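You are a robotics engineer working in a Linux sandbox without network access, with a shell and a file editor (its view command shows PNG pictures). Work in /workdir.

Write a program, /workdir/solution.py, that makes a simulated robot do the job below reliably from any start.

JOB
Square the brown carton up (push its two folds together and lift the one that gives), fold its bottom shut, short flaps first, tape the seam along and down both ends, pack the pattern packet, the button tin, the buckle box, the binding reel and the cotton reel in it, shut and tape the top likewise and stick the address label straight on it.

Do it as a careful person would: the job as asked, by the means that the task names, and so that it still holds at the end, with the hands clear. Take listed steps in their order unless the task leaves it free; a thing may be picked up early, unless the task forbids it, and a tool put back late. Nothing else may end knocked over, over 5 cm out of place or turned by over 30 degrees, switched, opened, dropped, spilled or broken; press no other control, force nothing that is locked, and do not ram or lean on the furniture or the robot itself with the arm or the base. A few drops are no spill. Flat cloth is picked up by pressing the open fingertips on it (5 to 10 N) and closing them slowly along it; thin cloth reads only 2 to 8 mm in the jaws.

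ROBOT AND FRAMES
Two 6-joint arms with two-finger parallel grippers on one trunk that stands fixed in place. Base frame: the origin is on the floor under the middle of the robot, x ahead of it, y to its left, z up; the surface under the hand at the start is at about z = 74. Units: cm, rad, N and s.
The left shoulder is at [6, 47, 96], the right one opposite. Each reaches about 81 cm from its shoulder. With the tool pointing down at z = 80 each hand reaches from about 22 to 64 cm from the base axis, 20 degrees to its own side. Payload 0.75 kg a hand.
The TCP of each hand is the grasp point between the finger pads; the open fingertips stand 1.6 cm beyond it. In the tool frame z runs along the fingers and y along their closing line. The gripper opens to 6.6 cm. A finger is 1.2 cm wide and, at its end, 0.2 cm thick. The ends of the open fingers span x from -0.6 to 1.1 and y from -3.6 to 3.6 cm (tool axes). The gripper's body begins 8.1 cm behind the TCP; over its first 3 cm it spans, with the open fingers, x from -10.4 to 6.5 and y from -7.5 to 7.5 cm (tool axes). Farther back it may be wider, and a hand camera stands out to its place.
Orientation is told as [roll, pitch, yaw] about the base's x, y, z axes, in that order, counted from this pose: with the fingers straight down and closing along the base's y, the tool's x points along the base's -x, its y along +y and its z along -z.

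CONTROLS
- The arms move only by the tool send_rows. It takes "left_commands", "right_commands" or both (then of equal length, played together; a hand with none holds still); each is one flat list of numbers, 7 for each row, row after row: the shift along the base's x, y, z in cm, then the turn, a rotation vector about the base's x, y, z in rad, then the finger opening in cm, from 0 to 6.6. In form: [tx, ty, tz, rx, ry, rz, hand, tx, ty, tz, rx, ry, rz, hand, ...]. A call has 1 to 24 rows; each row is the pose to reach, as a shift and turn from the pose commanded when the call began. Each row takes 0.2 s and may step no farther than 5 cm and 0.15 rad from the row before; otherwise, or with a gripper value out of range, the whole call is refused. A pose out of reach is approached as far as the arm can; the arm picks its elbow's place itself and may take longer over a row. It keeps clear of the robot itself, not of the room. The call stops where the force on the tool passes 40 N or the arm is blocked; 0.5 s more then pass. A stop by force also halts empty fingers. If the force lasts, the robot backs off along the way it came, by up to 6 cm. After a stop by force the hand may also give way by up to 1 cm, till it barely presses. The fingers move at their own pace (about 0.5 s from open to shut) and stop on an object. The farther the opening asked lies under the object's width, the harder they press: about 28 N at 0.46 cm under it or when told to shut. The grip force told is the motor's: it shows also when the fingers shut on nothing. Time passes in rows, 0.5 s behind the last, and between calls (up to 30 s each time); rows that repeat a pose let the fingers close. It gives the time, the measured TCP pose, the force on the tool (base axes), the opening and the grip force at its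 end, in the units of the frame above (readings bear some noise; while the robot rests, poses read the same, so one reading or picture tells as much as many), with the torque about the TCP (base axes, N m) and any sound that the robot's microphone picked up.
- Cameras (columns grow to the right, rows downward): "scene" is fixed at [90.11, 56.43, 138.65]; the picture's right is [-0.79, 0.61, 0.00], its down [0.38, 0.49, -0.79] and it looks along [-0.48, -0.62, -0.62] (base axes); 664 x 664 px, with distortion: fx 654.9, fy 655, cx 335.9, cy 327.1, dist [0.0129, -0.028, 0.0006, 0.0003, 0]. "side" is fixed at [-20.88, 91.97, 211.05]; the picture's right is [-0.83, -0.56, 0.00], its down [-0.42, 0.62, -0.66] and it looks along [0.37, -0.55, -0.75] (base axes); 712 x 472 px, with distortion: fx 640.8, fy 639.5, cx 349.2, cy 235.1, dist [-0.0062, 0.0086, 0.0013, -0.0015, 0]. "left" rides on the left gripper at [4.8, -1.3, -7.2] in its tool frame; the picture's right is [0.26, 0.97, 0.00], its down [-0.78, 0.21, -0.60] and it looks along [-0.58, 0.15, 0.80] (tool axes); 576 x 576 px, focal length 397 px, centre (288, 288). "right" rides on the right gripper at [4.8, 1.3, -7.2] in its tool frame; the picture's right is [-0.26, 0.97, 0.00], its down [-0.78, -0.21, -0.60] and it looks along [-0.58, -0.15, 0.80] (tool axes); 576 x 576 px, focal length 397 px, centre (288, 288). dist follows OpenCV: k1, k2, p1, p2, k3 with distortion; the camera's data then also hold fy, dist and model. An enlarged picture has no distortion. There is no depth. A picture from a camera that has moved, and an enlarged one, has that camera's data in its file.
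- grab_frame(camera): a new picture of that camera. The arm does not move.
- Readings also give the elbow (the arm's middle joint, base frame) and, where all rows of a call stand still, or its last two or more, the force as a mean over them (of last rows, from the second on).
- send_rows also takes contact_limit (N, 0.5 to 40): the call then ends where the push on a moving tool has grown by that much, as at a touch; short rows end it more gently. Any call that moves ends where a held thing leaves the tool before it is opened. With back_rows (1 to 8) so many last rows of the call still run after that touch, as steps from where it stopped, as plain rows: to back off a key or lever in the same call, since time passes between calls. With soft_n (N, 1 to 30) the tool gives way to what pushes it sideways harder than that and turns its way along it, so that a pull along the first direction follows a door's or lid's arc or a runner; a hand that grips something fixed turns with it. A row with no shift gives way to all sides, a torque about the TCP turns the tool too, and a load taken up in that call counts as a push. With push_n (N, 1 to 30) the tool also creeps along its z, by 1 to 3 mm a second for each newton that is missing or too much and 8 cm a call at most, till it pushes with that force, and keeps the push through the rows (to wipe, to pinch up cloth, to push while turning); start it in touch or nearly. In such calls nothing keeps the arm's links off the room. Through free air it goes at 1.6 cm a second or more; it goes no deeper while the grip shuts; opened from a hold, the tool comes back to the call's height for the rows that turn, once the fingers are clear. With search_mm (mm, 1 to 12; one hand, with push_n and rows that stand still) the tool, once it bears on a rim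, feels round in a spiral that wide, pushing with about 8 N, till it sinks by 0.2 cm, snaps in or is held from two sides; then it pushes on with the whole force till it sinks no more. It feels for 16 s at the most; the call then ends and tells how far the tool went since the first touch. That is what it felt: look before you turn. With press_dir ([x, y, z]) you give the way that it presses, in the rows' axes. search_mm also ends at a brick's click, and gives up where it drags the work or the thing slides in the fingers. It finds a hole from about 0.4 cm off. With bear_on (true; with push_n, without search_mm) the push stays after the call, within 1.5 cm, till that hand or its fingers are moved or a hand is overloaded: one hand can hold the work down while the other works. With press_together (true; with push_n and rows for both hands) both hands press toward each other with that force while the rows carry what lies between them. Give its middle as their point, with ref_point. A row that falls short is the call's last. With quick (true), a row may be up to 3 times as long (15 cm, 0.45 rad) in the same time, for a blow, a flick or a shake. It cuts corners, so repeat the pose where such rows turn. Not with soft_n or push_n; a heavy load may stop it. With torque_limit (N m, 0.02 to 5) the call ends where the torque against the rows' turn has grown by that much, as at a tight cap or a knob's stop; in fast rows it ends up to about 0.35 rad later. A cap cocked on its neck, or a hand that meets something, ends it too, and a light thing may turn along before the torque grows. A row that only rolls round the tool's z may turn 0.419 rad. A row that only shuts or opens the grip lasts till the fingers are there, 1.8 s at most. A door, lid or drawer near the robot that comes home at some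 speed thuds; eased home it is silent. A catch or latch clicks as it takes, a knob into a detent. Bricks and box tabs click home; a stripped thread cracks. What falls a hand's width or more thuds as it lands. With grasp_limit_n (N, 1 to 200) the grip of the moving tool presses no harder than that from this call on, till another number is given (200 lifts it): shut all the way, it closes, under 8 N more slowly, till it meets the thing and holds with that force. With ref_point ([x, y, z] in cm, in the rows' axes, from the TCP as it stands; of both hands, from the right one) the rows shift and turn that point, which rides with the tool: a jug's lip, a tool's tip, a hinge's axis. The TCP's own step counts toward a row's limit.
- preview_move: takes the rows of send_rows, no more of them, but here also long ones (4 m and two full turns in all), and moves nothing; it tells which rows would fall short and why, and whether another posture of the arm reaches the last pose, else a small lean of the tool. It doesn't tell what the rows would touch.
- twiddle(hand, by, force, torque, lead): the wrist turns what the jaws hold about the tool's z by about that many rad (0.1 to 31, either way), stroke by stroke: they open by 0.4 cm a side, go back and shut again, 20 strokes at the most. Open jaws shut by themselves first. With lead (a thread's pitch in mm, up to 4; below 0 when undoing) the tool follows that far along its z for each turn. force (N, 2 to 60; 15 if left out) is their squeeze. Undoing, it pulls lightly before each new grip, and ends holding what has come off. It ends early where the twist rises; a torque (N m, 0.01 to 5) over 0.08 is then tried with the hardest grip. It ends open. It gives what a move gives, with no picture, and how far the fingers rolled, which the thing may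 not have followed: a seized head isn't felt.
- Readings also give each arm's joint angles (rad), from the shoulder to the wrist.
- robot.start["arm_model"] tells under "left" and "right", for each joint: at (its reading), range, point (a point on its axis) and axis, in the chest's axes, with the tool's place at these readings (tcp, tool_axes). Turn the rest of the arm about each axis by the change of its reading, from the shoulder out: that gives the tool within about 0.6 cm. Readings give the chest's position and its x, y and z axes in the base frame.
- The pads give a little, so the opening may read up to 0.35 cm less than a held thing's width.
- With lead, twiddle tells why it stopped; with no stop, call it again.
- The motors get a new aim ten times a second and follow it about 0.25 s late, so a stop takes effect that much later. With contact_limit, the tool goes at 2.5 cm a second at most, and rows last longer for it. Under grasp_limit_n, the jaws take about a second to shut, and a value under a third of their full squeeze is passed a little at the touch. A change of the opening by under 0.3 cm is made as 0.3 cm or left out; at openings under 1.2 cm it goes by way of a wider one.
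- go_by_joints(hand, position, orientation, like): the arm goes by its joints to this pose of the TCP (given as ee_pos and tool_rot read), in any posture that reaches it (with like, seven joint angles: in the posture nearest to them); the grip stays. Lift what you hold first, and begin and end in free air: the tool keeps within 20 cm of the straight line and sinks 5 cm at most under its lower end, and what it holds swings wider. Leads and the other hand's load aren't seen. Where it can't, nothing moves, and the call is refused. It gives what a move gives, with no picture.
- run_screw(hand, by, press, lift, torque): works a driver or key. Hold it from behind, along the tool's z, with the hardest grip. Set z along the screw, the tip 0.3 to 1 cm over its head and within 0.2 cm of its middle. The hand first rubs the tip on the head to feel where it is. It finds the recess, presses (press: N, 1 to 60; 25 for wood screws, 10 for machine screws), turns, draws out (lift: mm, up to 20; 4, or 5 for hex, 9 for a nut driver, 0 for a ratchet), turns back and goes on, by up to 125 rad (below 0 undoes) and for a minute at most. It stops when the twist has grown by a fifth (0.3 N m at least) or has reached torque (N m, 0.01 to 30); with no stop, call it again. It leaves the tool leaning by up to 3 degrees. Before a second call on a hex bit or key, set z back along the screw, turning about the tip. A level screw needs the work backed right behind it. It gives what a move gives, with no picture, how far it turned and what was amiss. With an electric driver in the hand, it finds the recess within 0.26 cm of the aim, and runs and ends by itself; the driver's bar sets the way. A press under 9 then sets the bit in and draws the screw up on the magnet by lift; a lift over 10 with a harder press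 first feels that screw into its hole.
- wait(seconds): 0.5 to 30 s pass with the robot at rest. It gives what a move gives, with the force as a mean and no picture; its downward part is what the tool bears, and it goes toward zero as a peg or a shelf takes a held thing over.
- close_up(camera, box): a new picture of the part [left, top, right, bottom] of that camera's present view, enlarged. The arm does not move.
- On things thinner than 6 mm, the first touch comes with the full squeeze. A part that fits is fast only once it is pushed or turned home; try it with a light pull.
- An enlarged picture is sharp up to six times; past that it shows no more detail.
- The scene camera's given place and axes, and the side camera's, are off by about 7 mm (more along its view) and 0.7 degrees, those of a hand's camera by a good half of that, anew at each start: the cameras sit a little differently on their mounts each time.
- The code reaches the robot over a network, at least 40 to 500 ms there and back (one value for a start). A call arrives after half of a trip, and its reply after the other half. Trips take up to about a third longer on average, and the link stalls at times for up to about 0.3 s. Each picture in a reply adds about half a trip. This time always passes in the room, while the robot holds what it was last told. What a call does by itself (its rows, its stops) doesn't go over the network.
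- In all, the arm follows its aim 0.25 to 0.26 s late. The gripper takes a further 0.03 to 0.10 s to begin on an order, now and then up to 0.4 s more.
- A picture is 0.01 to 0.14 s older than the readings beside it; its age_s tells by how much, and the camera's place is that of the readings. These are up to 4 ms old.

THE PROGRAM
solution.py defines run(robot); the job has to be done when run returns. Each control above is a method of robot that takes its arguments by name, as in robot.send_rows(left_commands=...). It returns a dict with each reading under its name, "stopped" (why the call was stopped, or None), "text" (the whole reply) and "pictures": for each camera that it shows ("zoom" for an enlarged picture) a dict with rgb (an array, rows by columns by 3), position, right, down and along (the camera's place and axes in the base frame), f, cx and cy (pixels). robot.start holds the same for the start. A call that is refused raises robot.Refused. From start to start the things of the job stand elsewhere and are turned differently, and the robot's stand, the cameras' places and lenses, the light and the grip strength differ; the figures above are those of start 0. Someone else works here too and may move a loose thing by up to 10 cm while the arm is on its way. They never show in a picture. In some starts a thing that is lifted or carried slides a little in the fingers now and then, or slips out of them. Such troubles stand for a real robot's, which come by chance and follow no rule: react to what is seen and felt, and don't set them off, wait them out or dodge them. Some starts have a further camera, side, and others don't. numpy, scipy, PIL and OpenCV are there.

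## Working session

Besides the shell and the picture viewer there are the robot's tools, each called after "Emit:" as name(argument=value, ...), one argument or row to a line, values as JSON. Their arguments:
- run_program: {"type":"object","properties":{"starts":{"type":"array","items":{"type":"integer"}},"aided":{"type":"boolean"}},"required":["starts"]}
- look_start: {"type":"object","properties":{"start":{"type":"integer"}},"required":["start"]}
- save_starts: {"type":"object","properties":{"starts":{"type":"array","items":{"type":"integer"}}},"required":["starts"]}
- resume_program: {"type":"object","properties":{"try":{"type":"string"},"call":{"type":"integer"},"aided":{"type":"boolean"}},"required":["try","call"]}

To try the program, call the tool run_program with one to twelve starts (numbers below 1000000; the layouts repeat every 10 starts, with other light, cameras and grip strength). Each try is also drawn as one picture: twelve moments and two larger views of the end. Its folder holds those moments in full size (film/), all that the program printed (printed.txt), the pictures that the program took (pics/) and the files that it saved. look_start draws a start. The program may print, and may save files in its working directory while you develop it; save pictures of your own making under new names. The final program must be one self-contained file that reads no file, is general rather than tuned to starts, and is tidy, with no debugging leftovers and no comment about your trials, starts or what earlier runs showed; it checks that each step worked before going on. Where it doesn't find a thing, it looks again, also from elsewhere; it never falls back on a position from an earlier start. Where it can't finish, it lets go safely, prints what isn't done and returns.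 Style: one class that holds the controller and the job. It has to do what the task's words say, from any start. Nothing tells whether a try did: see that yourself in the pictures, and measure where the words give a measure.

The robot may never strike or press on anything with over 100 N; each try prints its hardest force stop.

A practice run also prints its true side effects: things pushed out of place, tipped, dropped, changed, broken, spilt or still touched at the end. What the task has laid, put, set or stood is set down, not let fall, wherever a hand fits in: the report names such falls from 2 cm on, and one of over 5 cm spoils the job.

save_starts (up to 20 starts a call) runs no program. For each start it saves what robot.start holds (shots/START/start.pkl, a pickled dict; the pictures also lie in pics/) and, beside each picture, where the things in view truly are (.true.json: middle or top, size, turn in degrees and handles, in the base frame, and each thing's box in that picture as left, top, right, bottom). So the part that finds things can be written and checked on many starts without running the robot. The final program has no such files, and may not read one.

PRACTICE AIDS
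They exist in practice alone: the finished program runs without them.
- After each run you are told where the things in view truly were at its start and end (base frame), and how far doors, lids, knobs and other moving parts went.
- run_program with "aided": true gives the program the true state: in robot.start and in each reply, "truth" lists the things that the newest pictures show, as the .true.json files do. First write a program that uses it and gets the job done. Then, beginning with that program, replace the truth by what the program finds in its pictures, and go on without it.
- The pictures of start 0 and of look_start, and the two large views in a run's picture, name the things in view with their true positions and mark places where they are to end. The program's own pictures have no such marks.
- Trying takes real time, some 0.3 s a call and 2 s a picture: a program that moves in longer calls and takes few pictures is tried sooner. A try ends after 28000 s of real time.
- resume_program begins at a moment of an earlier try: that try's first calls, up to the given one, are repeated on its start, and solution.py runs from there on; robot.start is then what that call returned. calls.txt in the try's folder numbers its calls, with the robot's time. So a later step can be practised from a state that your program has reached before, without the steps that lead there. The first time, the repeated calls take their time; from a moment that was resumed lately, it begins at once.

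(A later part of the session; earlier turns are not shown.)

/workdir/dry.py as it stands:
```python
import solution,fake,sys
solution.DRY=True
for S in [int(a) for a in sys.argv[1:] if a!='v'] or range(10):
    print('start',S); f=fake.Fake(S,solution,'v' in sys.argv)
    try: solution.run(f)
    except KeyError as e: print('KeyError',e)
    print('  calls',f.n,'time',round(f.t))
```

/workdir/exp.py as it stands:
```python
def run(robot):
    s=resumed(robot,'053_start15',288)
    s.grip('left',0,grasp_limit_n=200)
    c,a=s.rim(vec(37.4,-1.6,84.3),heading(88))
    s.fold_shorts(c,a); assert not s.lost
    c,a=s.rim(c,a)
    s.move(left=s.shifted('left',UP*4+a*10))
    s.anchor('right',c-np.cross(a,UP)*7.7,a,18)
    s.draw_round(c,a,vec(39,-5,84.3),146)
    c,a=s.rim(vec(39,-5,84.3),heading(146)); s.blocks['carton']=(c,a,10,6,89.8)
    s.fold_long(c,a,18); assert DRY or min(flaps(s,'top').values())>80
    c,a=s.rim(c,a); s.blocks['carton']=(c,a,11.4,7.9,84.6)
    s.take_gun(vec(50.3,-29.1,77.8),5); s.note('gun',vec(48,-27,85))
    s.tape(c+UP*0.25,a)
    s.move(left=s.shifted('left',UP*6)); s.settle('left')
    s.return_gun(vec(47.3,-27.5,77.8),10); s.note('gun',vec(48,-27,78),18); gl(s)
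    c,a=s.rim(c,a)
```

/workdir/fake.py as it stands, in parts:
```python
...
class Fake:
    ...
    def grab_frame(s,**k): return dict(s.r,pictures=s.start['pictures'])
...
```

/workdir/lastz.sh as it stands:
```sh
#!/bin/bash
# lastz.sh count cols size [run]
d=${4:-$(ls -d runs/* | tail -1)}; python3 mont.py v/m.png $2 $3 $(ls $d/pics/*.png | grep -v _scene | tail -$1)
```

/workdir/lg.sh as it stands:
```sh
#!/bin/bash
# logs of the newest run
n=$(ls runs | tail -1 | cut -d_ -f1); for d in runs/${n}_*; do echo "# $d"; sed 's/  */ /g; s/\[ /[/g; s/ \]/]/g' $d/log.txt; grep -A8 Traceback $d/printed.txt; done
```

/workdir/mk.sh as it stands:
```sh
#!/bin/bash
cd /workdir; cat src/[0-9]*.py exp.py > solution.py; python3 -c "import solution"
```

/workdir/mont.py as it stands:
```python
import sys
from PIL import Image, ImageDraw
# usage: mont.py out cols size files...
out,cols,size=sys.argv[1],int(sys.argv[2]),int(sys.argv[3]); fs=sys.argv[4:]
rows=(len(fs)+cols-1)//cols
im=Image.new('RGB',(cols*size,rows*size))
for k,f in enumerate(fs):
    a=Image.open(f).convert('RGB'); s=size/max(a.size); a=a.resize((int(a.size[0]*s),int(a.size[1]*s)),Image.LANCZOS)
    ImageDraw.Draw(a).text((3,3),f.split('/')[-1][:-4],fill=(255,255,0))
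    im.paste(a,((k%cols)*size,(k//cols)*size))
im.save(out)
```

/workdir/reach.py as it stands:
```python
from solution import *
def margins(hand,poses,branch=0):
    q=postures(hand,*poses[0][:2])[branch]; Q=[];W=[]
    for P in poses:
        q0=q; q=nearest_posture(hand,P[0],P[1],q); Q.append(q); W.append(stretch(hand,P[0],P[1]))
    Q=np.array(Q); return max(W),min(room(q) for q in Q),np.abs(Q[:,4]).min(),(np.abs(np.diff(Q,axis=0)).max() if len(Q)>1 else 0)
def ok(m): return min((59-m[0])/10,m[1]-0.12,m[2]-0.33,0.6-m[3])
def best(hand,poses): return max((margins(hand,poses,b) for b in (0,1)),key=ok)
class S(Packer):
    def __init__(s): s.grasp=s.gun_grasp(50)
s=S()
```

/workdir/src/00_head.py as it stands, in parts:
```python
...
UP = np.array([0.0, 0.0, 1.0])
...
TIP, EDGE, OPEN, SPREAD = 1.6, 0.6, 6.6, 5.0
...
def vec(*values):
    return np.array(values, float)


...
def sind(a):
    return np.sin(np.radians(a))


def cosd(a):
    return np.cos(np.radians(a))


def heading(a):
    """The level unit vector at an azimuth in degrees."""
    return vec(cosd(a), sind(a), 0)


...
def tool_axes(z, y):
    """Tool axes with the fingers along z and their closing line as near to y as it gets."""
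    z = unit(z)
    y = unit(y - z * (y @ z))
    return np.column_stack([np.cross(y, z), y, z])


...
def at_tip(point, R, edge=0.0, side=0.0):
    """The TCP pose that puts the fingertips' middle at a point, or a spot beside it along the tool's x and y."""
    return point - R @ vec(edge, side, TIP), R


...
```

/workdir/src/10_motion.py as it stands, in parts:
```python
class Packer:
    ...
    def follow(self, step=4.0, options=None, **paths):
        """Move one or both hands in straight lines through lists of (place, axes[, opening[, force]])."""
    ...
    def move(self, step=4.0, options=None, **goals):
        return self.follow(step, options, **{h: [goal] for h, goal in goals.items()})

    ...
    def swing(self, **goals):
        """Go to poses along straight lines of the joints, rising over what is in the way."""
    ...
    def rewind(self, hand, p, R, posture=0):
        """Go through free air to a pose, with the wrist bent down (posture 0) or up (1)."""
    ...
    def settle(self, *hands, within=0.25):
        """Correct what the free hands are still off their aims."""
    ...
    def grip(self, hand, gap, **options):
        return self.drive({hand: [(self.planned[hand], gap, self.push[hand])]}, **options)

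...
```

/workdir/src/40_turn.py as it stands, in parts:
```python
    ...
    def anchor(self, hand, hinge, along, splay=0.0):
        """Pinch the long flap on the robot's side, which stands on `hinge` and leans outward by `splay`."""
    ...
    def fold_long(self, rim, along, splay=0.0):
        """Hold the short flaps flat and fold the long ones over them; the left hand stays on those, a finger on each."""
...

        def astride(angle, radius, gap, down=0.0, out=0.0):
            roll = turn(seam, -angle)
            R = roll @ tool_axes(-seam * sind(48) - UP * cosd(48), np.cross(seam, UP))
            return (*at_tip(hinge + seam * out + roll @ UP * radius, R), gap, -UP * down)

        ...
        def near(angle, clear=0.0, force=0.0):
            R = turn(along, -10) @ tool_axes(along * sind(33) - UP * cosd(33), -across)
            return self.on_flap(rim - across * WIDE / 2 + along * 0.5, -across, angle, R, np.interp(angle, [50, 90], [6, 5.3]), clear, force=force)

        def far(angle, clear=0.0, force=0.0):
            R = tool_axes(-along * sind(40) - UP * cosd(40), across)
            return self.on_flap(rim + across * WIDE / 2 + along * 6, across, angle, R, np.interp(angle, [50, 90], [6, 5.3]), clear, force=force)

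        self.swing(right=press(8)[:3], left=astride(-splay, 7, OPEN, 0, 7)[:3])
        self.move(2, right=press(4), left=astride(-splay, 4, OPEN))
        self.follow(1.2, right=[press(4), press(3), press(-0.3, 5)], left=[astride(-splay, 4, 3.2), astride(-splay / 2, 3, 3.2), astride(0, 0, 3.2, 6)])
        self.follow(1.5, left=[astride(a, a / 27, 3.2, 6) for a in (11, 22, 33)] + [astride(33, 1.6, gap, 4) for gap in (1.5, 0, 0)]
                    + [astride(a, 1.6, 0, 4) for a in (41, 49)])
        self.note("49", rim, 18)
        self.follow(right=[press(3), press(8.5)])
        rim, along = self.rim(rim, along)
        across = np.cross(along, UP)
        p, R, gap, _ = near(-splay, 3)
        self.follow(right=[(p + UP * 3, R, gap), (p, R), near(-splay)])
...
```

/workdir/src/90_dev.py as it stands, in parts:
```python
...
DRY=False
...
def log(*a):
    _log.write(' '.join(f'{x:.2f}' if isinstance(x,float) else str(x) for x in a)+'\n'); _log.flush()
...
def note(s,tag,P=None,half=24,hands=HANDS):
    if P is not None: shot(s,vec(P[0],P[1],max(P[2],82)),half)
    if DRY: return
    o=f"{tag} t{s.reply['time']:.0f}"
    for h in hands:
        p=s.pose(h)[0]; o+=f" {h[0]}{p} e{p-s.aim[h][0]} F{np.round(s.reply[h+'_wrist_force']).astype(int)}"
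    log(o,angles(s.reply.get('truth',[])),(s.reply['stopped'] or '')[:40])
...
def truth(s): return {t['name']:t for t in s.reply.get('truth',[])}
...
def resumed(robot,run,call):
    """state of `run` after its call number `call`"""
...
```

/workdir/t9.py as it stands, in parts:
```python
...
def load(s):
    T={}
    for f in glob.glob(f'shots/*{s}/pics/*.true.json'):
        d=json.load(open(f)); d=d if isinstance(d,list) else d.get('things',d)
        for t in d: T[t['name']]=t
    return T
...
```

```bash
cd /workdir && python3 - <<'EOF'
s=open('src/40_turn.py').read()
s=s.replace("astride(-splay, 7, OPEN, 0, 7)","astride(0, 7, OPEN, 0, 7, 7)").replace("astride(-splay, 4, OPEN))","astride(0, 4, OPEN, 0, 0, 5.5))")
s=s.replace("[astride(-splay, 4, 3.2), astride(-splay / 2, 3, 3.2),","[astride(0, 4, 3.2, 0, 0, 4), astride(0, 3, 3.2, 0, 0, 1.5),")
s=s.replace("def astride(angle, radius, gap, down=0.0, out=0.0):","def astride(angle, radius, gap, down=0.0, out=0.0, lever=0.0):")
s=s.replace("at_tip(hinge + seam * out + roll @ UP * radius, R)","at_tip(hinge + seam * out + roll @ UP * radius + across * lever * sind(splay), R)")
open('src/40_turn.py','w').write(s)
EOF
./mk.sh && python3 dry.py 15 | cut -c1-220
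```

```text
start 15
  call 5 fold_shorts:464  HANDS 3.9 apart
  call 10 draw_round:471  r: w42.5 room0.70 q4 0.42 jump0.34 q=[0.63, 0.33, 1.78, 0.64, 0.98, -2.35]
  call 18 fold_long:513  r: w53.7 room0.62 q4 1.18 jump0.33 q=[0.62, 0.37, 1.66, 0.64, 1.23, -2.24]
  call 24 fold_long:527  HANDS 4.0 apart
  call 25 fold_long:532  l: w44.4 room0.66 q4 0.18 jump0.13 q=[1.19, 0.57, 1.69, -0.88, 0.49, 1.29] HANDS 2.4 apart
  call 26 fold_long:534  HANDS 4.5 apart
  call 43 tape:603  HANDS 1.5 apart
  call 44 tape:604  HANDS 2.9 apart
  call 45 tape:606  HANDS 1.5 apart
  calls 63 time 134
```

Emit:
resume_program(
  try="053_start15",
  call=288,
  aided=true,
)

```text
start 15: the program ran to its end; ended at 511 s after 99 calls; force stops 0; side effects: none; picture: runs/056_start15/film.png
truly, at the start (base frame, cm): brown carton middle [37.2, 15.5, 74.2], turned -90.0 degrees; pattern packet middle [43.7, 44.4, 75.9], turned 98.0 degrees; brown carton inside top [32.7, 15.5, 81.8], turned -90.0 degrees; button tin middle [53.2, 40.4, 76.1], turned 94.0 degrees; buckle box middle [52.6, 49.4, 76.0], turned 86.0 degrees; binding reel middle [61.7, 41.0, 76.0], turned 94.0 degrees; cotton reel middle [61.2, 50.0, 77.4], turned 94.0 degrees; address label middle [51.3, -39.7, 82.4], turned -91.0 degrees; brown carton back wall middle [37.1, 0.5, 75.1], turned to 178.0 degrees (shut 90.0, open 0.0); brown carton back bottom flap middle [28.2, 0.5, 75.1], turned to 0.0 degrees (shut 90.0, open 0.0); brown carton back top flap middle [46.0, 0.4, 75.1], turned to 0.0 degrees (shut 90.0, open 0.0); brown carton front bottom flap middle [28.3, 15.5, 74.2], turned to 0.0 degrees (shut 90.0, open 0.0); brown carton left wall middle [37.2, 19.0, 74.8], turned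 to 2.0 degrees (shut 90.0, open 0.0); brown carton front top flap middle [46.1, 15.4, 74.2], turned to 0.0 degrees (shut 90.0, open 0.0); brown carton left bottom flap middle [28.7, 19.0, 74.8], turned to 0.0 degrees (shut 90.0, open 0.0); brown carton left top flap middle [45.7, 18.9, 74.8], turned to 0.0 degrees (shut 90.0, open 0.0)
truly, at the end (base frame, cm): brown carton middle [42.0, 0.5, 79.2], turned -22.0 degrees; pattern packet middle [36.4, -5.3, 75.7], turned 161.0 degrees; brown carton inside top [39.2, -6.6, 74.8], turned -22.0 degrees; button tin middle [39.2, -7.3, 77.7], turned 117.0 degrees; buckle box middle [39.6, -7.6, 82.2], turned 159.0 degrees; binding reel middle [39.6, -7.8, 80.0], turned 117.0 degrees; cotton reel middle [45.4, -9.1, 77.2], turned 86.0 degrees; address label middle [51.3, -39.7, 82.4], turned -91.0 degrees; brown carton front top flap middle [40.6, -3.0, 84.3], turned to 90.3 degrees (shut 90.0, open 0.0); brown carton left top flap middle [32.4, -3.9, 83.9], turned to 90.0 degrees (shut 90.0, open 0.0); brown carton back top flap middle [37.8, -10.3, 84.3], turned to 90.2 degrees (shut 90.0, open 0.0); red tape gun middle [48.1, -29.0, 77.8], turned 6.0 degrees; brown carton right top flap middle [46.1, -9.4, 83.9], turned to 90.0 degrees (shut 90.0, open 0.0); packing tool board middle [48.8, -32.9, 74.4], turned -91.0 degrees; brown carton left wall middle [28.8, -2.6, 79.2], turned to 89.7 degrees (shut 90.0, open 0.0); label feeder middle [53.9, -39.8, 78.6], turned -91.0 degrees
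truly, parts that move: brown carton back wall turns from 90 (shut) to 0 (open) degrees: 178 at the start, 90.3 to 178 on the way, 90.3 at the end; brown carton back bottom flap turns from 90 (shut) to 0 (open) degrees: 0 at the start, 0 to 90.1 on the way, 90 at the end; brown carton back top flap turns from 90 (shut) to 0 (open) degrees: 0 at the start, -19 to 90.4 on the way, 90.2 at the end; brown carton front bottom flap turns from 90 (shut) to 0 (open) degrees: 0 at the start, 0 to 90.1 on the way, 90 at the end; brown carton left wall turns from 90 (shut) to 0 (open) degrees: 2 at the start, 2 to 89.7 on the way, 89.7 at the end; brown carton front top flap turns from 90 (shut) to 0 (open) degrees: 0 at the start, -17.9 to 90.3 on the way, 90.3 at the end; brown carton left bottom flap turns from 90 (shut) to 0 (open) degrees: 0 at the start, 0 to 89.8 on the way, 89.7 at the end; brown carton left top flap turns from 90 (shut) to 0 (open) degrees: 0 at the start, 0 to 123 on the way, 90 at the end
```

```bash
cd /workdir && ./lg.sh | cut -c1-170 | grep -v 'heard:rip'; ./lastz.sh 36 6 220
```

```text
# runs/056_start15
rim [37.4 -1.6 84.3] 88.06
90 t382 l[38.1 4.9 85.6] e[0.5 0.2 -0.1] F[1 0 5] r[37. -7.3 85.6] e[-0.2 0.5 -0.1] F[2 2 6] th=89 B[l90 r90] T[f-18 b-19 l93 r87] C=[45.2, -1.6, 79.2] y-91 t90 
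over t384 l[38.5 5.6 82.7] e[0.9 -0.1 0.6] F[2 -6 11] r[37.2 -8.5 82.2] e[-0. 0.4 0.1] F[0 6 7] th=89 B[f90 b90 l90 r90] T[l123 r123] C=[45.2, -1.6, 79.2] y-91 t90 
let t386 l[37.9 8.8 94.4] e[0.1 0. -0.2] F[7 -6 -2] r[37.2 -11.8 94.4] e[0.1 0.1 -0.2] F[5 5 0] th=89 B[l90 r90] T[f-18 b-19 l64 r65] C=[45.2, -1.6, 79.2] y-91 t90 
rim [37.4 -1.6 84.3] 88.06
rim [38.9 -5.1 84.3] 143.61
49 t413 l[35.4 5. 85.7] e[0.1 0.4 -0.3] F[-2 9 5] r[43.1 -11.2 84.7] e[-0.3 0.3 -0.6] F[0 0 3] th=89 B[l90 r90] T[f35 b-18 l91 r102] C=[41.9, 0.7, 80.0] y-29 t93 
rim [38.3 -6.1 84.3] 151.06
near 0.3 t418 l[35. 4.8 85.1] e[-0.3 0.2 -0.9] F[-1 15 2] r[36.3 -12.1 91.2] e[0.6 -0.5 -0.1] F[-9 -12 3] th=89 B[f90 l90] T[f34 b19 l89 r84] C=[41.6, 1.1, 79.3] y-22 t90
near 0.3 t420 l[35. 4.8 85.1] e[-0.3 0.2 -0.9] F[-1 7 0] r[37.4 -9.3 89.4] e[0.4 -0.1 -0.4] F[-7 -10 5] th=90 B[f90 b90 l90] T[f34 b52 l89 r87] C=[41.7, 1.2, 79.3] y-21 t
near 0.0 t422 l[35.1 4.7 85.2] e[-0.2 0.1 -0.9] F[0 3 -1] r[37.7 -8.3 85.7] e[0.3 0.1 -0.2] F[4 0 16] th=90 B[b90 l90] T[f33 b90 l90 r90] C=[41.7, 1.0, 79.3] y-22 t90 
off t424 l[29.2 7.9 89.5] e[0.2 0. -0.1] F[2 -6 -3] r[37.7 -8.2 85.7] e[0.2 0.2 -0.3] F[4 1 15] th=90 B[b90] T[f9 b90 l90 r90] C=[41.6, 1.1, 79.2] y-22 t90 
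far90 t430 l[33.3 -0.6 85.8] e[0.1 0.2 -0.1] F[-2 6 23] r[37.7 -8.2 85.6] e[0.3 0.2 -0.3] F[4 1 22] th=90 B[b90 l90] T[f90 b90 l90 r90] C=[41.6, 1.1, 79.2] y-22 t90 
held t433 l[32.2 -3. 85.7] e[0.1 -0.2 -0.1] F[-4 11 24] r[39.8 -16.6 91.7] e[0. -0.1 -0.3] F[8 5 0] th=90 B[b90 l90] T[f90 b90 l90 r90] C=[41.7, 0.6, 79.2] y-22 t90 
rim [38.8 -6.3 84.3] 158.29
gun t444 l[32.2 -3. 85.7] e[0.2 -0.2 -0.1] F[-4 9 24] r[45.3 -31.5 91.6] e[0.1 -0.3 -0.2] F[-1 0 -7] th=90 B[b90 l90] T[f90 b90 l90] C=[41.7, 0.6, 79.2] y-22 t90 
 roller [-14.6 -0.3 2.2] miss [0. 0. 0.] F [-4. -4. -9.] th=90 B[b90 l90] T[f90 b90 l90] C=[41.7, 0.6, 79.2] y-22 t90
 roller [-12.5 -0. -5.6] miss [-0. 0. 0.] F [18. 5. -4.] th=90 B[b90 l90] T[f90 b90 l90] C=[41.7, 0.6, 79.2] y-22 t90
 roller [-12.4 -0.2 -4.2] miss [0.1 0. 0.] F [4. -1. -10.] th=90 B[b90 l90] T[f90 b90 l90] C=[41.7, 0.6, 79.2] y-22 t90
 roller [-10.3 -0.2 2.2] miss [0.1 0. 0.] F [13. 7. -1.] th=90 B[b90 l90] T[f90 b90 l90] C=[41.7, 0.6, 79.2] y-22 t90
 roller [-10.5 -0.7 0.1] miss [0.1 0. -1.1] F [1. 1. 2.] th=90 B[b90 l90] T[f90 b90 l90] C=[41.7, 0.6, 79.2] y-22 t90
 roller [-8.3 0.1 0.3] miss [0.1 0. -0.9] F [6. 2. 10.] th=90 B[b90 l90] T[f90 b90 l90] C=[41.7, 0.6, 79.2] y-22 t90
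 roller [-4.1 0.3 0.4] miss [0.1 0. -0.8] F [6. 4. 10.] th=90 B[b90 l90] T[f90 b90 l90] C=[41.7, 0.6, 79.2] y-22 t90
 !! heard:snap, rip
 roller [2.1 0.4 0.8] miss [0.1 0. -0.3] F [2. 2. 10.] th=90 B[f90 l90] T[f90 b90 l90 r90] C=[41.7, 0.6, 79.2] y-22 t90
 roller [8.3 -0.5 0.1] miss [0.1 0. -1.1] F [2. -8. 4.] th=90 B[f90 l90] T[f90 b90 l90 r90] C=[41.7, 0.5, 79.2] y-22 t90
 roller [14. -1. -2.2] miss [0.1 0. -1.1] F [2. -10. -3.] th=90 B[f90 l90] T[f90 b90 l90 r90] C=[41.8, 0.4, 79.2] y-22 t90
 roller [11.5 -0.2 -3.2] miss [-1. 0. -1.1] F [-6. 11. -7.] th=90 B[f90 l90] T[f90 b90 l90 r90] C=[42.0, 0.3, 79.2] y-22 t90
 roller [11.1 -0.1 -4.1] miss [-1.4 -0. -1.1] F [-5. 2. -1.] th=90 B[f90 l90] T[f90 b90 l90 r90] C=[42.1, 0.3, 79.2] y-21 t90
 !! heard:snap, rip
 roller [10.8 -0.2 -6.7] miss [-1.7 0. -1.1] F [-7. 5. 0.] th=90 B[f90 l90] T[f90 b90 l90 r90] C=[42.1, 0.2, 79.2] y-21 t90
 roller [17.5 -0. -5.1] miss [-1.7 0. -1.1] F [-1. 0. -8.] th=90 B[f90 l90] T[f90 b90 l90 r90] C=[42.2, 0.2, 79.2] y-21 t90
 !! heard:snap
 roller [18.3 -0.2 3.9] miss [-1.7 0. -1.1] F [-2. 0. -9.] th=90 B[f90 l90] T[f90 b90 l90 r90] C=[42.2, 0.2, 79.2] y-21 t90
 roller [6.3 -0.1 8.] miss [-1.7 0. -1.1] F [0. 1. -9.] th=90 B[f90 l90] T[f90 b90 l90 r90] C=[42.2, 0.2, 79.2] y-21 t90
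gun down t507 l[38. 1.5 93.] e[0.3 -0. 0.3] F[1 0 -4] r[42.9 -30.3 77.9] e[0.4 -0.2 0.4] F[-4 -1 10] th=90 B[] T[f90 b90 l90 r90] C=[42.0, 0.5, 79.2] y-22 t90 
gun t510 l[37.9 1.5 93.1] e[0.3 -0. 0.4] F[3 -4 -3] r[42.5 -30.3 89.5] e[0. -0.3 -0.3] F[-1 0 -4] th=90 B[] T[f90 b90 l90 r90] C=[42.0, 0.5, 79.2] y-22 t90 
 gun ([48.1, -29.0, 77.8], 6.0, 0, [[38.9, -31.7, 77.8]]) ['red tape gun']
rim [39.2 -6.8 84.3] 158.02
```

View /workdir/v/m.png

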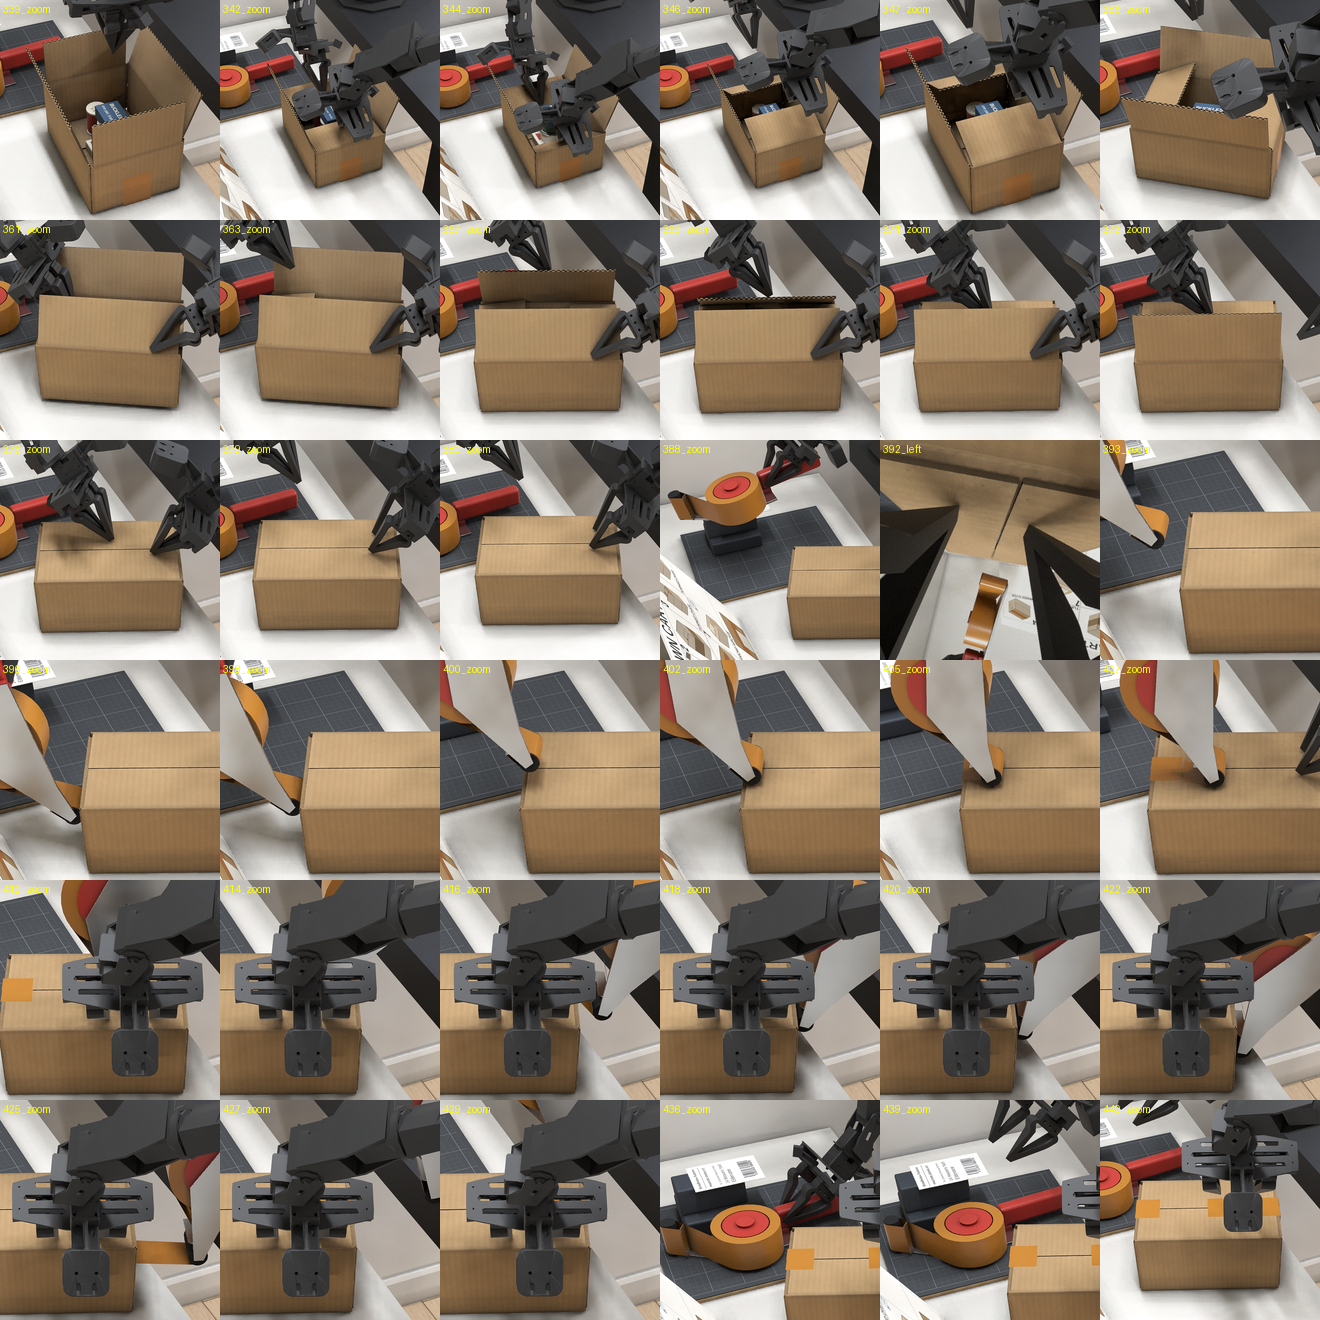

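```bash
cd /workdir
./lg.sh | cut -c1-60 | sed -n '16,50p'; python3 mont.py v/m.png 2 576 runs/056_start15/pics/392_left.png runs/050_start15/pics/118_left.png; tail -1 runs/056_start15/calls.txt
```

```text
rim [38.8 -6.3 84.3] 158.29
gun t444 l[32.2 -3. 85.7] e[0.2 -0.2 -0.1] F[-4 9 24] r[45.3
 roller [-14.6 -0.3 2.2] miss [0. 0. 0.] F [-4. -4. -9.] th=
 roller [-12.5 -0. -5.6] miss [-0. 0. 0.] F [18. 5. -4.] th=
 roller [-12.4 -0.2 -4.2] miss [0.1 0. 0.] F [4. -1. -10.] t
 roller [-10.3 -0.2 2.2] miss [0.1 0. 0.] F [13. 7. -1.] th=
 roller [-10.5 -0.7 0.1] miss [0.1 0. -1.1] F [1. 1. 2.] th=
 !! heard:rip
 roller [-8.3 0.1 0.3] miss [0.1 0. -0.9] F [6. 2. 10.] th=9
 roller [-4.1 0.3 0.4] miss [0.1 0. -0.8] F [6. 4. 10.] th=9
 !! heard:snap, rip
 roller [2.1 0.4 0.8] miss [0.1 0. -0.3] F [2. 2. 10.] th=90
 !! heard:rip
 roller [8.3 -0.5 0.1] miss [0.1 0. -1.1] F [2. -8. 4.] th=9
 !! heard:rip
 roller [14. -1. -2.2] miss [0.1 0. -1.1] F [2. -10. -3.] th
 !! heard:rip
 roller [11.5 -0.2 -3.2] miss [-1. 0. -1.1] F [-6. 11. -7.] 
 !! heard:rip
 roller [11.1 -0.1 -4.1] miss [-1.4 -0. -1.1] F [-5. 2. -1.]
 !! heard:snap, rip
 roller [10.8 -0.2 -6.7] miss [-1.7 0. -1.1] F [-7. 5. 0.] t
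 roller [17.5 -0. -5.1] miss [-1.7 0. -1.1] F [-1. 0. -8.] t
 !! heard:snap
 roller [18.3 -0.2 3.9] miss [-1.7 0. -1.1] F [-2. 0. -9.] t
 roller [6.3 -0.1 8.] miss [-1.7 0. -1.1] F [0. 1. -9.] th=9
gun down t507 l[38. 1.5 93.] e[0.3 -0. 0.3] F[1 0 -4] r[42.9
gun t510 l[37.9 1.5 93.1] e[0.3 -0. 0.4] F[3 -4 -3] r[42.5 -
 gun ([48.1, -29.0, 77.8], 6.0, 0, [[38.9, -31.7, 77.8]]) ['
rim [39.2 -6.8 84.3] 158.02
387 510.6 s close_up
```

View /workdir/v/m.png

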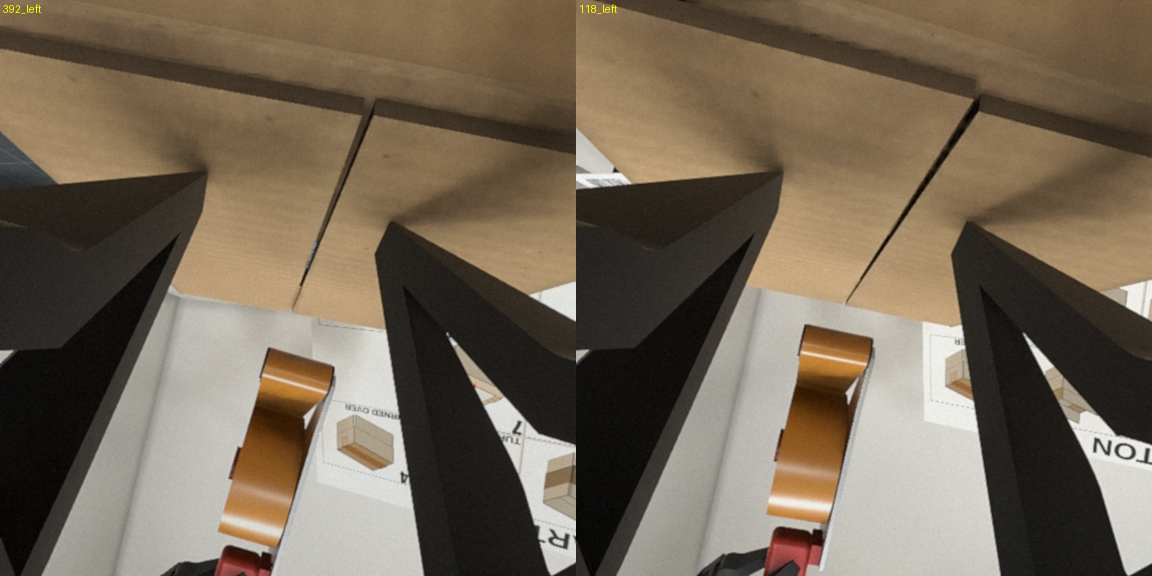

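```bash
cd /workdir && python3 - <<'EOF'
import json,glob
for S in range(10):
    T={}
    for f in glob.glob(f'shots/{S}/pics/*.true.json'):
        for t in json.load(open(f))['things']: T[t['name']]=t
    if S==5: print(T.get('address label'),T.get('label feeder'),T.get('packing tool board'),T.get('red tape gun'),sep='\n')
    g=lambda n:(T[n]['centre'][:2],T[n]['yaw']) if n in T else None
    print(S,'label',g('address label'),'feeder',g('label feeder'),'gun',g('red tape gun'),'board',g('packing tool board'))
EOF
python3 mont.py v/m.png 2 600 runs/056_start15/pics/439_zoom.png runs/056_start15/pics/388_zoom.png
```

```text
0 label ([48.9, -53.2], -94.0) feeder None gun None board None
1 label ([51.3, -50.7], -91.0) feeder None gun None board None
2 label ([42.4, -40.0], -95.0) feeder None gun None board None
3 label ([47.5, -45.8], -90.0) feeder None gun None board None
4 label ([48.9, -46.9], -93.0) feeder None gun None board None
{'name': 'address label', 'centre': [51.3, -39.7, 82.4], 'size': [7.6, 11.4, 0.0], 'yaw': -91.0, 'tilt': 0, 'foot_top_z': [82.3, 82.5]}
None
None
None
5 label ([51.3, -39.7], -91.0) feeder None gun None board None
6 label ([54.8, -41.4], -86.0) feeder None gun None board None
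7 label ([46.8, -48.1], -90.0) feeder None gun None board None
8 label ([47.0, -39.5], -89.0) feeder None gun None board None
9 label ([46.0, -55.2], -91.0) feeder None gun None board None
```

View /workdir/v/m.png

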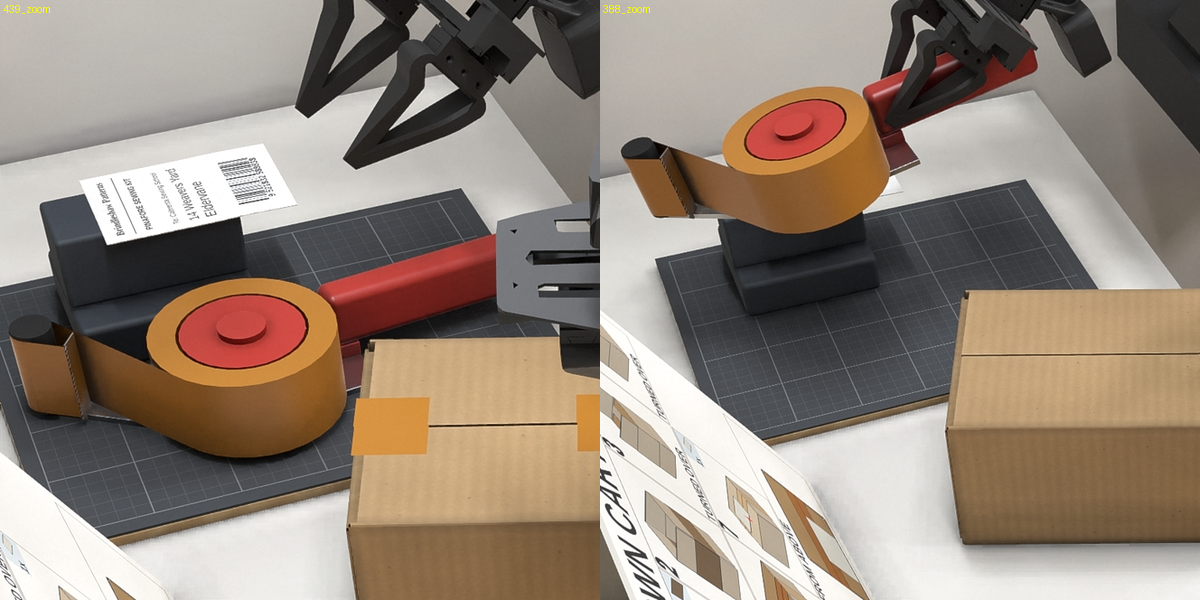

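```bash
cd /workdir && cat > t19.py <<'EOF'
from reach import *
L=[(48.9,-53.2,-94),(51.3,-50.7,-91),(42.4,-40,-95),(47.5,-45.8,-90),(51.3,-39.7,-91),(54.8,-41.4,-86),(46,-55.2,-91)]
for tilt in (10,25,40):
  for az in (0,30,50,70):
    for sg in (1,-1):
      o=[]
      for x,y,w in L:
        d=heading(w+90); h=heading(w+90+az); R=tool_axes(h*cosd(tilt)-UP*sind(tilt),UP*sg)
        P=[at_tip(vec(x,y,82.4)-d*3.4-np.cross(UP,d)*1.5*sind(az)-h*k+UP*u,R) for k,u in ((5,0),(0,0),(0,8))]
        m=[margins('right',P,b) for b in (0,1)]; b=int(ok(m[1])>ok(m[0])); wx=(P[0][0]-R[:,2]*20)[0]
        o.append(f"{ok(m[b]):5.2f}/{b}/x{wx:2.0f}")
      d=heading(-27); h=heading(-27+az); R=tool_axes(h*cosd(tilt)-UP*sind(tilt),UP*sg)
      P=[at_tip(vec(39,-6.5,84.7)-d*3.4-np.cross(UP,d)*(4+1.5*sind(az))-h*k+UP*u,R) for k,u in ((5,0),(0,0),(0,8))]
      m=[margins('right',P,b) for b in (0,1)]
      print(tilt,az,sg,' '.join(o),'| carton',f"{ok(m[0]):.2f} {ok(m[1]):.2f} x{(P[0][0]-R[:,2]*20)[0]:.0f}")
EOF
python3 t19.py; ls shots/*/pics/000_side.png | tr '\n' ' '; python3 mont.py v/m.png 2 640 shots/9/pics/000_side.png shots/9/pics/000_scene.png
```

```text
10 0 1 -0.04/1/x19  0.05/1/x22  0.10/0/x13 -0.14/0/x18  0.17/0/x22  0.19/1/x25  0.15/0/x16 | carton 0.14 -0.02 x11
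10 0 -1 -0.04/1/x19  0.05/1/x22  0.10/0/x13 -0.14/0/x18  0.17/0/x22  0.19/1/x25  0.15/0/x16 | carton 0.14 -0.02 x11
10 30 1  0.28/0/x22  0.29/0/x25  0.07/0/x15  0.23/0/x21  0.25/0/x25  0.31/0/x30  0.28/0/x20 | carton 0.37 0.34 x8
10 30 -1  0.28/0/x22  0.29/0/x25  0.07/0/x15  0.23/0/x21  0.25/0/x25  0.31/0/x30  0.28/0/x20 | carton 0.37 0.34 x8
10 50 1  0.34/0/x27  0.35/0/x31  0.20/0/x20  0.31/0/x27  0.31/0/x31  0.36/0/x36  0.35/0/x25 | carton 0.32 0.32 x9
10 50 -1  0.34/0/x27  0.35/0/x31  0.20/0/x20  0.31/0/x27  0.31/0/x31  0.36/0/x36  0.35/0/x25 | carton 0.32 0.32 x9
10 70 1  0.26/0/x35  0.23/0/x38  0.29/0/x28  0.32/0/x35  0.34/0/x38  0.23/0/x44  0.24/0/x33 | carton 0.14 0.28 x14
10 70 -1  0.26/0/x35  0.23/0/x38  0.29/0/x28  0.32/0/x35  0.34/0/x38  0.23/0/x44  0.24/0/x33 | carton 0.14 0.28 x14
25 0 1  0.19/1/x21  0.25/1/x23  0.10/0/x15  0.12/1/x20  0.26/1/x23  0.24/1/x27  0.15/0/x18 | carton 0.28 0.15 x12
25 0 -1  0.19/1/x21  0.25/1/x23  0.10/0/x15  0.12/1/x20  0.26/1/x23  0.24/1/x27  0.15/0/x18 | carton 0.28 0.15 x12
25 30 1  0.26/1/x23  0.27/1/x26  0.05/0/x17  0.22/0/x23  0.28/0/x26  0.29/0/x31  0.26/0/x21 | carton 0.35 0.35 x9
25 30 -1  0.26/0/x23  0.27/0/x26  0.05/0/x17  0.22/0/x23  0.28/0/x26  0.29/0/x31  0.26/0/x21 | carton 0.35 0.35 x9
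25 50 1  0.35/0/x28  0.36/0/x32  0.17/0/x22  0.30/1/x28  0.29/1/x32  0.35/1/x37  0.36/0/x26 | carton 0.27 0.27 x11
25 50 -1  0.35/0/x28  0.36/0/x32  0.17/0/x22  0.30/0/x28  0.29/0/x32  0.35/0/x37  0.36/0/x26 | carton 0.27 0.27 x11
25 70 1  0.40/0/x35  0.38/0/x39  0.30/1/x29  0.38/0/x36  0.38/1/x39  0.38/0/x45  0.40/0/x34 | carton 0.19 0.19 x16
25 70 -1  0.40/0/x35  0.38/0/x39  0.30/0/x29  0.38/0/x36  0.38/0/x39  0.38/0/x45  0.40/0/x34 | carton 0.19 0.19 x16
40 0 1 -0.17/0/x24 -0.18/0/x26 -0.18/0/x18 -0.18/0/x23 -0.11/0/x26 -0.23/0/x30 -0.12/0/x21 | carton 0.23 0.27 x15
40 0 -1 -0.17/0/x24 -0.18/0/x26 -0.18/0/x18 -0.18/0/x23 -0.11/1/x26 -0.23/0/x30 -0.12/0/x21 | carton 0.40 0.23 x15
40 30 1  0.13/1/x26  0.15/0/x29 -0.21/0/x19  0.03/0/x25 -0.04/1/x29  0.10/0/x34  0.18/1/x24 | carton 0.10 0.33 x12
40 30 -1  0.13/0/x26  0.15/0/x29 -0.21/0/x19  0.03/0/x25 -0.04/0/x29  0.10/0/x34  0.18/0/x24 | carton 0.33 0.10 x12
40 50 1  0.32/1/x30  0.33/0/x34  0.04/0/x24  0.26/0/x30  0.21/0/x34  0.31/0/x39  0.34/0/x28 | carton -0.01 0.13 x14
40 50 -1  0.32/0/x30  0.33/1/x34  0.04/0/x24  0.26/0/x30  0.21/0/x34  0.31/1/x39  0.34/0/x28 | carton 0.13 -0.01 x14
40 70 1  0.41/0/x37  0.42/0/x40  0.25/1/x30  0.38/0/x37  0.36/0/x40  0.41/0/x46  0.42/0/x35 | carton -0.41 -0.41 x18
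40 70 -1  0.41/1/x37  0.42/1/x40  0.25/0/x30  0.38/0/x37  0.36/1/x40  0.41/1/x46  0.42/0/x35 | carton -0.41 -0.41 x18
shots/0/pics/000_side.png shots/1/pics/000_side.png shots/103/pics/000_side.png shots/113/pics/000_side.png shots/13/pics/000_side.png shots/15/pics/000_side.png shots/19/pics/000_side.png shots/2/pics/000_side.png shots/23/pics/000_side.png shots/25/pics/000_side.png shots/29/pics/000_side.png shots/3/pics/000_side.png shots/33/pics/000_side.png shots/35/pics/000_side.png shots/39/pics/000_side.png shots/4/pics/000_side.png shots/43/pics/000_side.png shots/45/pics/000_side.png shots/5/pics/000_side.png shots/53/pics/000_side.png shots/55/pics/000_side.png shots/6/pics/000_side.png shots/63/pics/000_side.png shots/65/pics/000_side.png shots/7/pics/000_side.png shots/73/pics/000_side.png shots/8/pics/000_side.png shots/83/pics/000_side.png shots/9/pics/000_side.png shots/93/pics/000_side.png 
```

View /workdir/v/m.png

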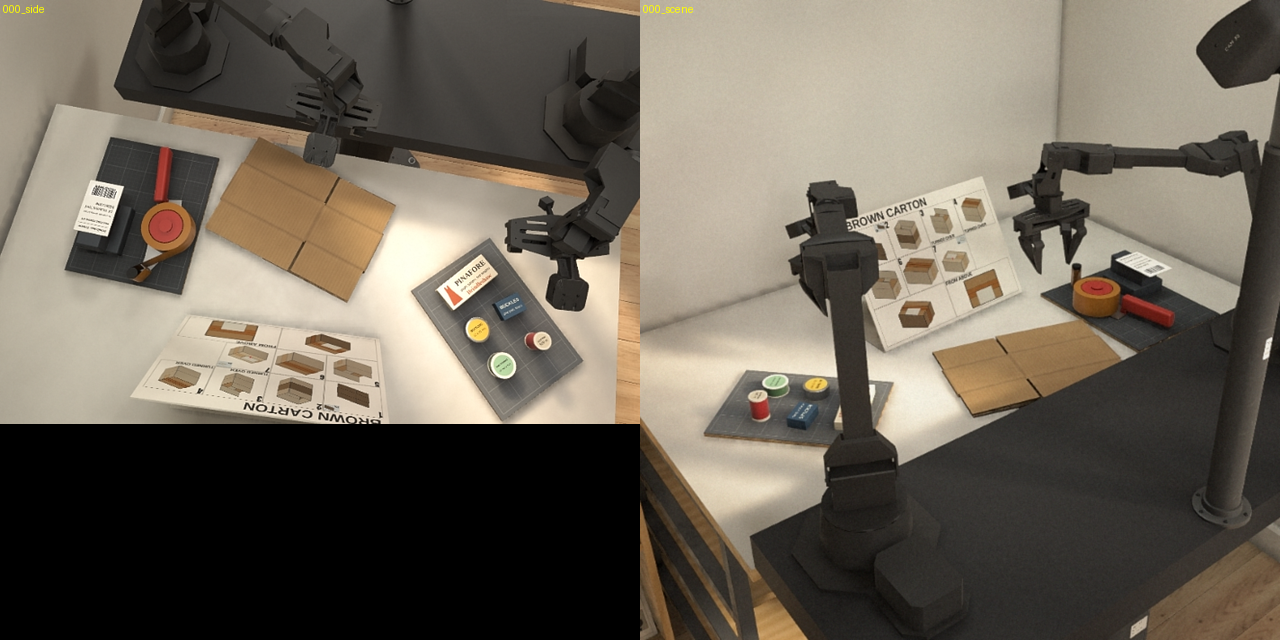

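```bash
cd /workdir && cat > exp.py <<'EOF'
def run(robot):
    s=resumed(robot,'056_start15',387)
    def see(tag,P,cam=False):
        s.note(tag,P,9,['right']); t=truth(s).get('address label'); log('    label',t and (t['centre'],t['yaw'],t['tilt'],t['size']),'gap',s.reply['right_finger_gap'])
        if cam and not DRY: s.robot.grab_frame(camera='right')
    L=vec(51.3,-39.7,82.4); d=heading(-1); tilt=25
    R=tool_axes(d*cosd(tilt)-UP*sind(tilt),UP); tip=L-d*3.5
    s.swing(left=(vec(38,18,100),tool_axes(-UP,vec(0,1,0)),0))
    s.rewind('right',*at_tip(tip-d*4+UP*9,R),1)
    s.move(2,right=(*at_tip(tip-d*4,R),4.5)); s.settle('right'); see('pre',L,True)
    s.move(1,right=at_tip(tip,R)); see('in',L,True)
    s.grip('right',0); see('shut',L,True)
    s.move(0.7,right=at_tip(tip+UP*1.5,R)); see('1.5',L)
    s.move(1,right=at_tip(tip+UP*4,R)); see('4',L)
    s.move(2,right=at_tip(tip+UP*11,R)); see('11',L+UP*8,True)
    c=vec(39.2,-6.8,84.55); d=heading(-22); L=c+np.cross(d,UP)*2; tip=L-d*3.5
    R=tool_axes(d*cosd(tilt)-UP*sind(tilt),UP)
    s.follow(3,right=[at_tip(vec(41,-22,94),R),at_tip(tip+UP*9,R)]); s.settle('right'); see('over',L+UP*5,True)
    s.move(1,right=at_tip(tip+UP*4,R)); see('4',L)
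    s.move(1,right=at_tip(tip+UP*2,R)); see('2',L)
    s.move(0.7,right=at_tip(tip+UP*0.3,R)); see('0',L,True)
EOF
./mk.sh && python3 dry.py 15 v | cut -c1-220
```

```text
start 15
  call 1 run:828  l: w51.9 room0.70 q4 1.15 jump0.10 q=[0.73, 0.23, 1.43, -0.0, 1.45, 0.73]
  call 3 run:830  r: w20.4 room0.43 q4 0.76 jump0.10 q=[0.4, 0.39, 2.65, 0.44, -1.06, 1.54]
  call 4 run:830  r: w20.3 room0.45 q4 1.08 jump0.02 q=[0.4, 0.4, 2.66, 0.44, -1.08, 1.55]
  call 5 run:831  r: w24.0 room0.48 q4 0.97 jump0.03 q=[0.33, 0.43, 2.53, 0.39, -0.97, 1.49]
  call 6 run:832  r: w24.0 room0.58 q4 0.97 jump0.00 q=[0.33, 0.43, 2.53, 0.39, -0.97, 1.49]
  call 7 run:833  r: w23.7 room0.57 q4 0.92 jump0.04 q=[0.33, 0.34, 2.54, 0.41, -0.92, 1.47]
  call 8 run:834  r: w23.4 room0.56 q4 0.83 jump0.04 q=[0.33, 0.23, 2.55, 0.45, -0.83, 1.41]
  call 9 run:835  r: w24.5 room0.56 q4 0.56 jump0.08 q=[0.33, -0.04, 2.51, 0.64, -0.56, 1.16]
  call 10 run:838  r: w48.9 room0.34 q4 0.65 jump0.30 q=[1.35, 0.6, 1.46, 2.02, -1.49, 0.53]
  call 11 run:838  r: w48.6 room0.35 q4 1.48 jump0.02 q=[1.34, 0.6, 1.48, 2.02, -1.48, 0.54]
  call 12 run:839  r: w48.2 room0.37 q4 1.43 jump0.03 q=[1.34, 0.7, 1.51, 2.0, -1.43, 0.66]
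  call 13 run:840  r: w48.0 room0.42 q4 1.41 jump0.02 q=[1.34, 0.74, 1.51, 1.99, -1.41, 0.69]
  call 14 run:841  r: w48.2 room0.43 q4 1.40 jump0.01 q=[1.34, 0.78, 1.5, 1.99, -1.4, 0.73]
  calls 14 time 25
```

Emit:
resume_program(
  try="056_start15",
  call=387,
  aided=true,
)

```text
start 15: the program ran to its end; ended at 537 s after 30 calls; force stops 0; side effects: kit label is still touched; picture: runs/057_start15/film.png
truly, at the start (base frame, cm): brown carton middle [37.2, 15.5, 74.2], turned -90.0 degrees; pattern packet middle [43.7, 44.4, 75.9], turned 98.0 degrees; brown carton inside top [32.7, 15.5, 81.8], turned -90.0 degrees; button tin middle [53.2, 40.4, 76.1], turned 94.0 degrees; buckle box middle [52.6, 49.4, 76.0], turned 86.0 degrees; binding reel middle [61.7, 41.0, 76.0], turned 94.0 degrees; cotton reel middle [61.2, 50.0, 77.4], turned 94.0 degrees; address label middle [51.3, -39.7, 82.4], turned -91.0 degrees; brown carton back wall middle [37.1, 0.5, 75.1], turned to 178.0 degrees (shut 90.0, open 0.0); brown carton back bottom flap middle [28.2, 0.5, 75.1], turned to 0.0 degrees (shut 90.0, open 0.0); brown carton back top flap middle [46.0, 0.4, 75.1], turned to 0.0 degrees (shut 90.0, open 0.0); brown carton front bottom flap middle [28.3, 15.5, 74.2], turned to 0.0 degrees (shut 90.0, open 0.0); brown carton left wall middle [37.2, 19.0, 74.8], turned to 2.0 degrees (shut 90.0, open 0.0); brown carton front top flap middle [46.1, 15.4, 74.2], turned to 0.0 degrees (shut 90.0, open 0.0); brown carton left bottom flap middle [28.7, 19.0, 74.8], turned to 0.0 degrees (shut 90.0, open 0.0); brown carton left top flap middle [45.7, 18.9, 74.8], turned to 0.0 degrees (shut 90.0, open 0.0)
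truly, at the end (base frame, cm): brown carton middle [42.1, 0.6, 79.2], turned -21.0 degrees; pattern packet middle [36.5, -5.3, 75.7], turned 161.0 degrees; brown carton inside top [39.3, -6.6, 74.8], turned -21.0 degrees; button tin middle [39.3, -7.2, 77.7], turned 117.0 degrees; buckle box middle [39.7, -7.6, 82.2], turned 159.0 degrees; binding reel middle [39.7, -7.8, 80.0], turned 118.0 degrees; cotton reel middle [45.5, -9.0, 77.2], turned 86.0 degrees; address label middle [39.0, -7.8, 85.4], turned -112.0 degrees; brown carton left top flap middle [32.4, -3.9, 83.9], turned to 90.0 degrees (shut 90.0, open 0.0); brown carton back top flap middle [37.9, -10.2, 84.3], turned to 90.2 degrees (shut 90.0, open 0.0); brown carton front top flap middle [40.7, -3.0, 84.3], turned to 90.3 degrees (shut 90.0, open 0.0); brown carton left wall middle [28.9, -2.5, 79.2], turned to 89.7 degrees (shut 90.0, open 0.0); brown carton back wall middle [36.5, -13.8, 79.2], turned to 90.3 degrees (shut 90.0, open 0.0); brown carton left bottom flap middle [32.4, -3.9, 74.5], turned to 89.7 degrees (shut 90.0, open 0.0); brown carton right top flap middle [46.1, -9.3, 83.9], turned to 90.0 degrees (shut 90.0, open 0.0); brown carton back bottom flap middle [37.9, -10.2, 74.2], turned to 90.0 degrees (shut 90.0, open 0.0)
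truly, parts that move: brown carton back wall turns from 90 (shut) to 0 (open) degrees: 178 at the start, 90.3 to 178 on the way, 90.3 at the end; brown carton back bottom flap turns from 90 (shut) to 0 (open) degrees: 0 at the start, 0 to 90.1 on the way, 90 at the end; brown carton back top flap turns from 90 (shut) to 0 (open) degrees: 0 at the start, -19 to 90.4 on the way, 90.2 at the end; brown carton front bottom flap turns from 90 (shut) to 0 (open) degrees: 0 at the start, 0 to 90.1 on the way, 90 at the end; brown carton left wall turns from 90 (shut) to 0 (open) degrees: 2 at the start, 2 to 89.7 on the way, 89.7 at the end; brown carton front top flap turns from 90 (shut) to 0 (open) degrees: 0 at the start, -17.9 to 90.3 on the way, 90.3 at the end; brown carton left bottom flap turns from 90 (shut) to 0 (open) degrees: 0 at the start, 0 to 89.8 on the way, 89.7 at the end; brown carton left top flap turns from 90 (shut) to 0 (open) degrees: 0 at the start, 0 to 123 on the way, 90 at the end
```

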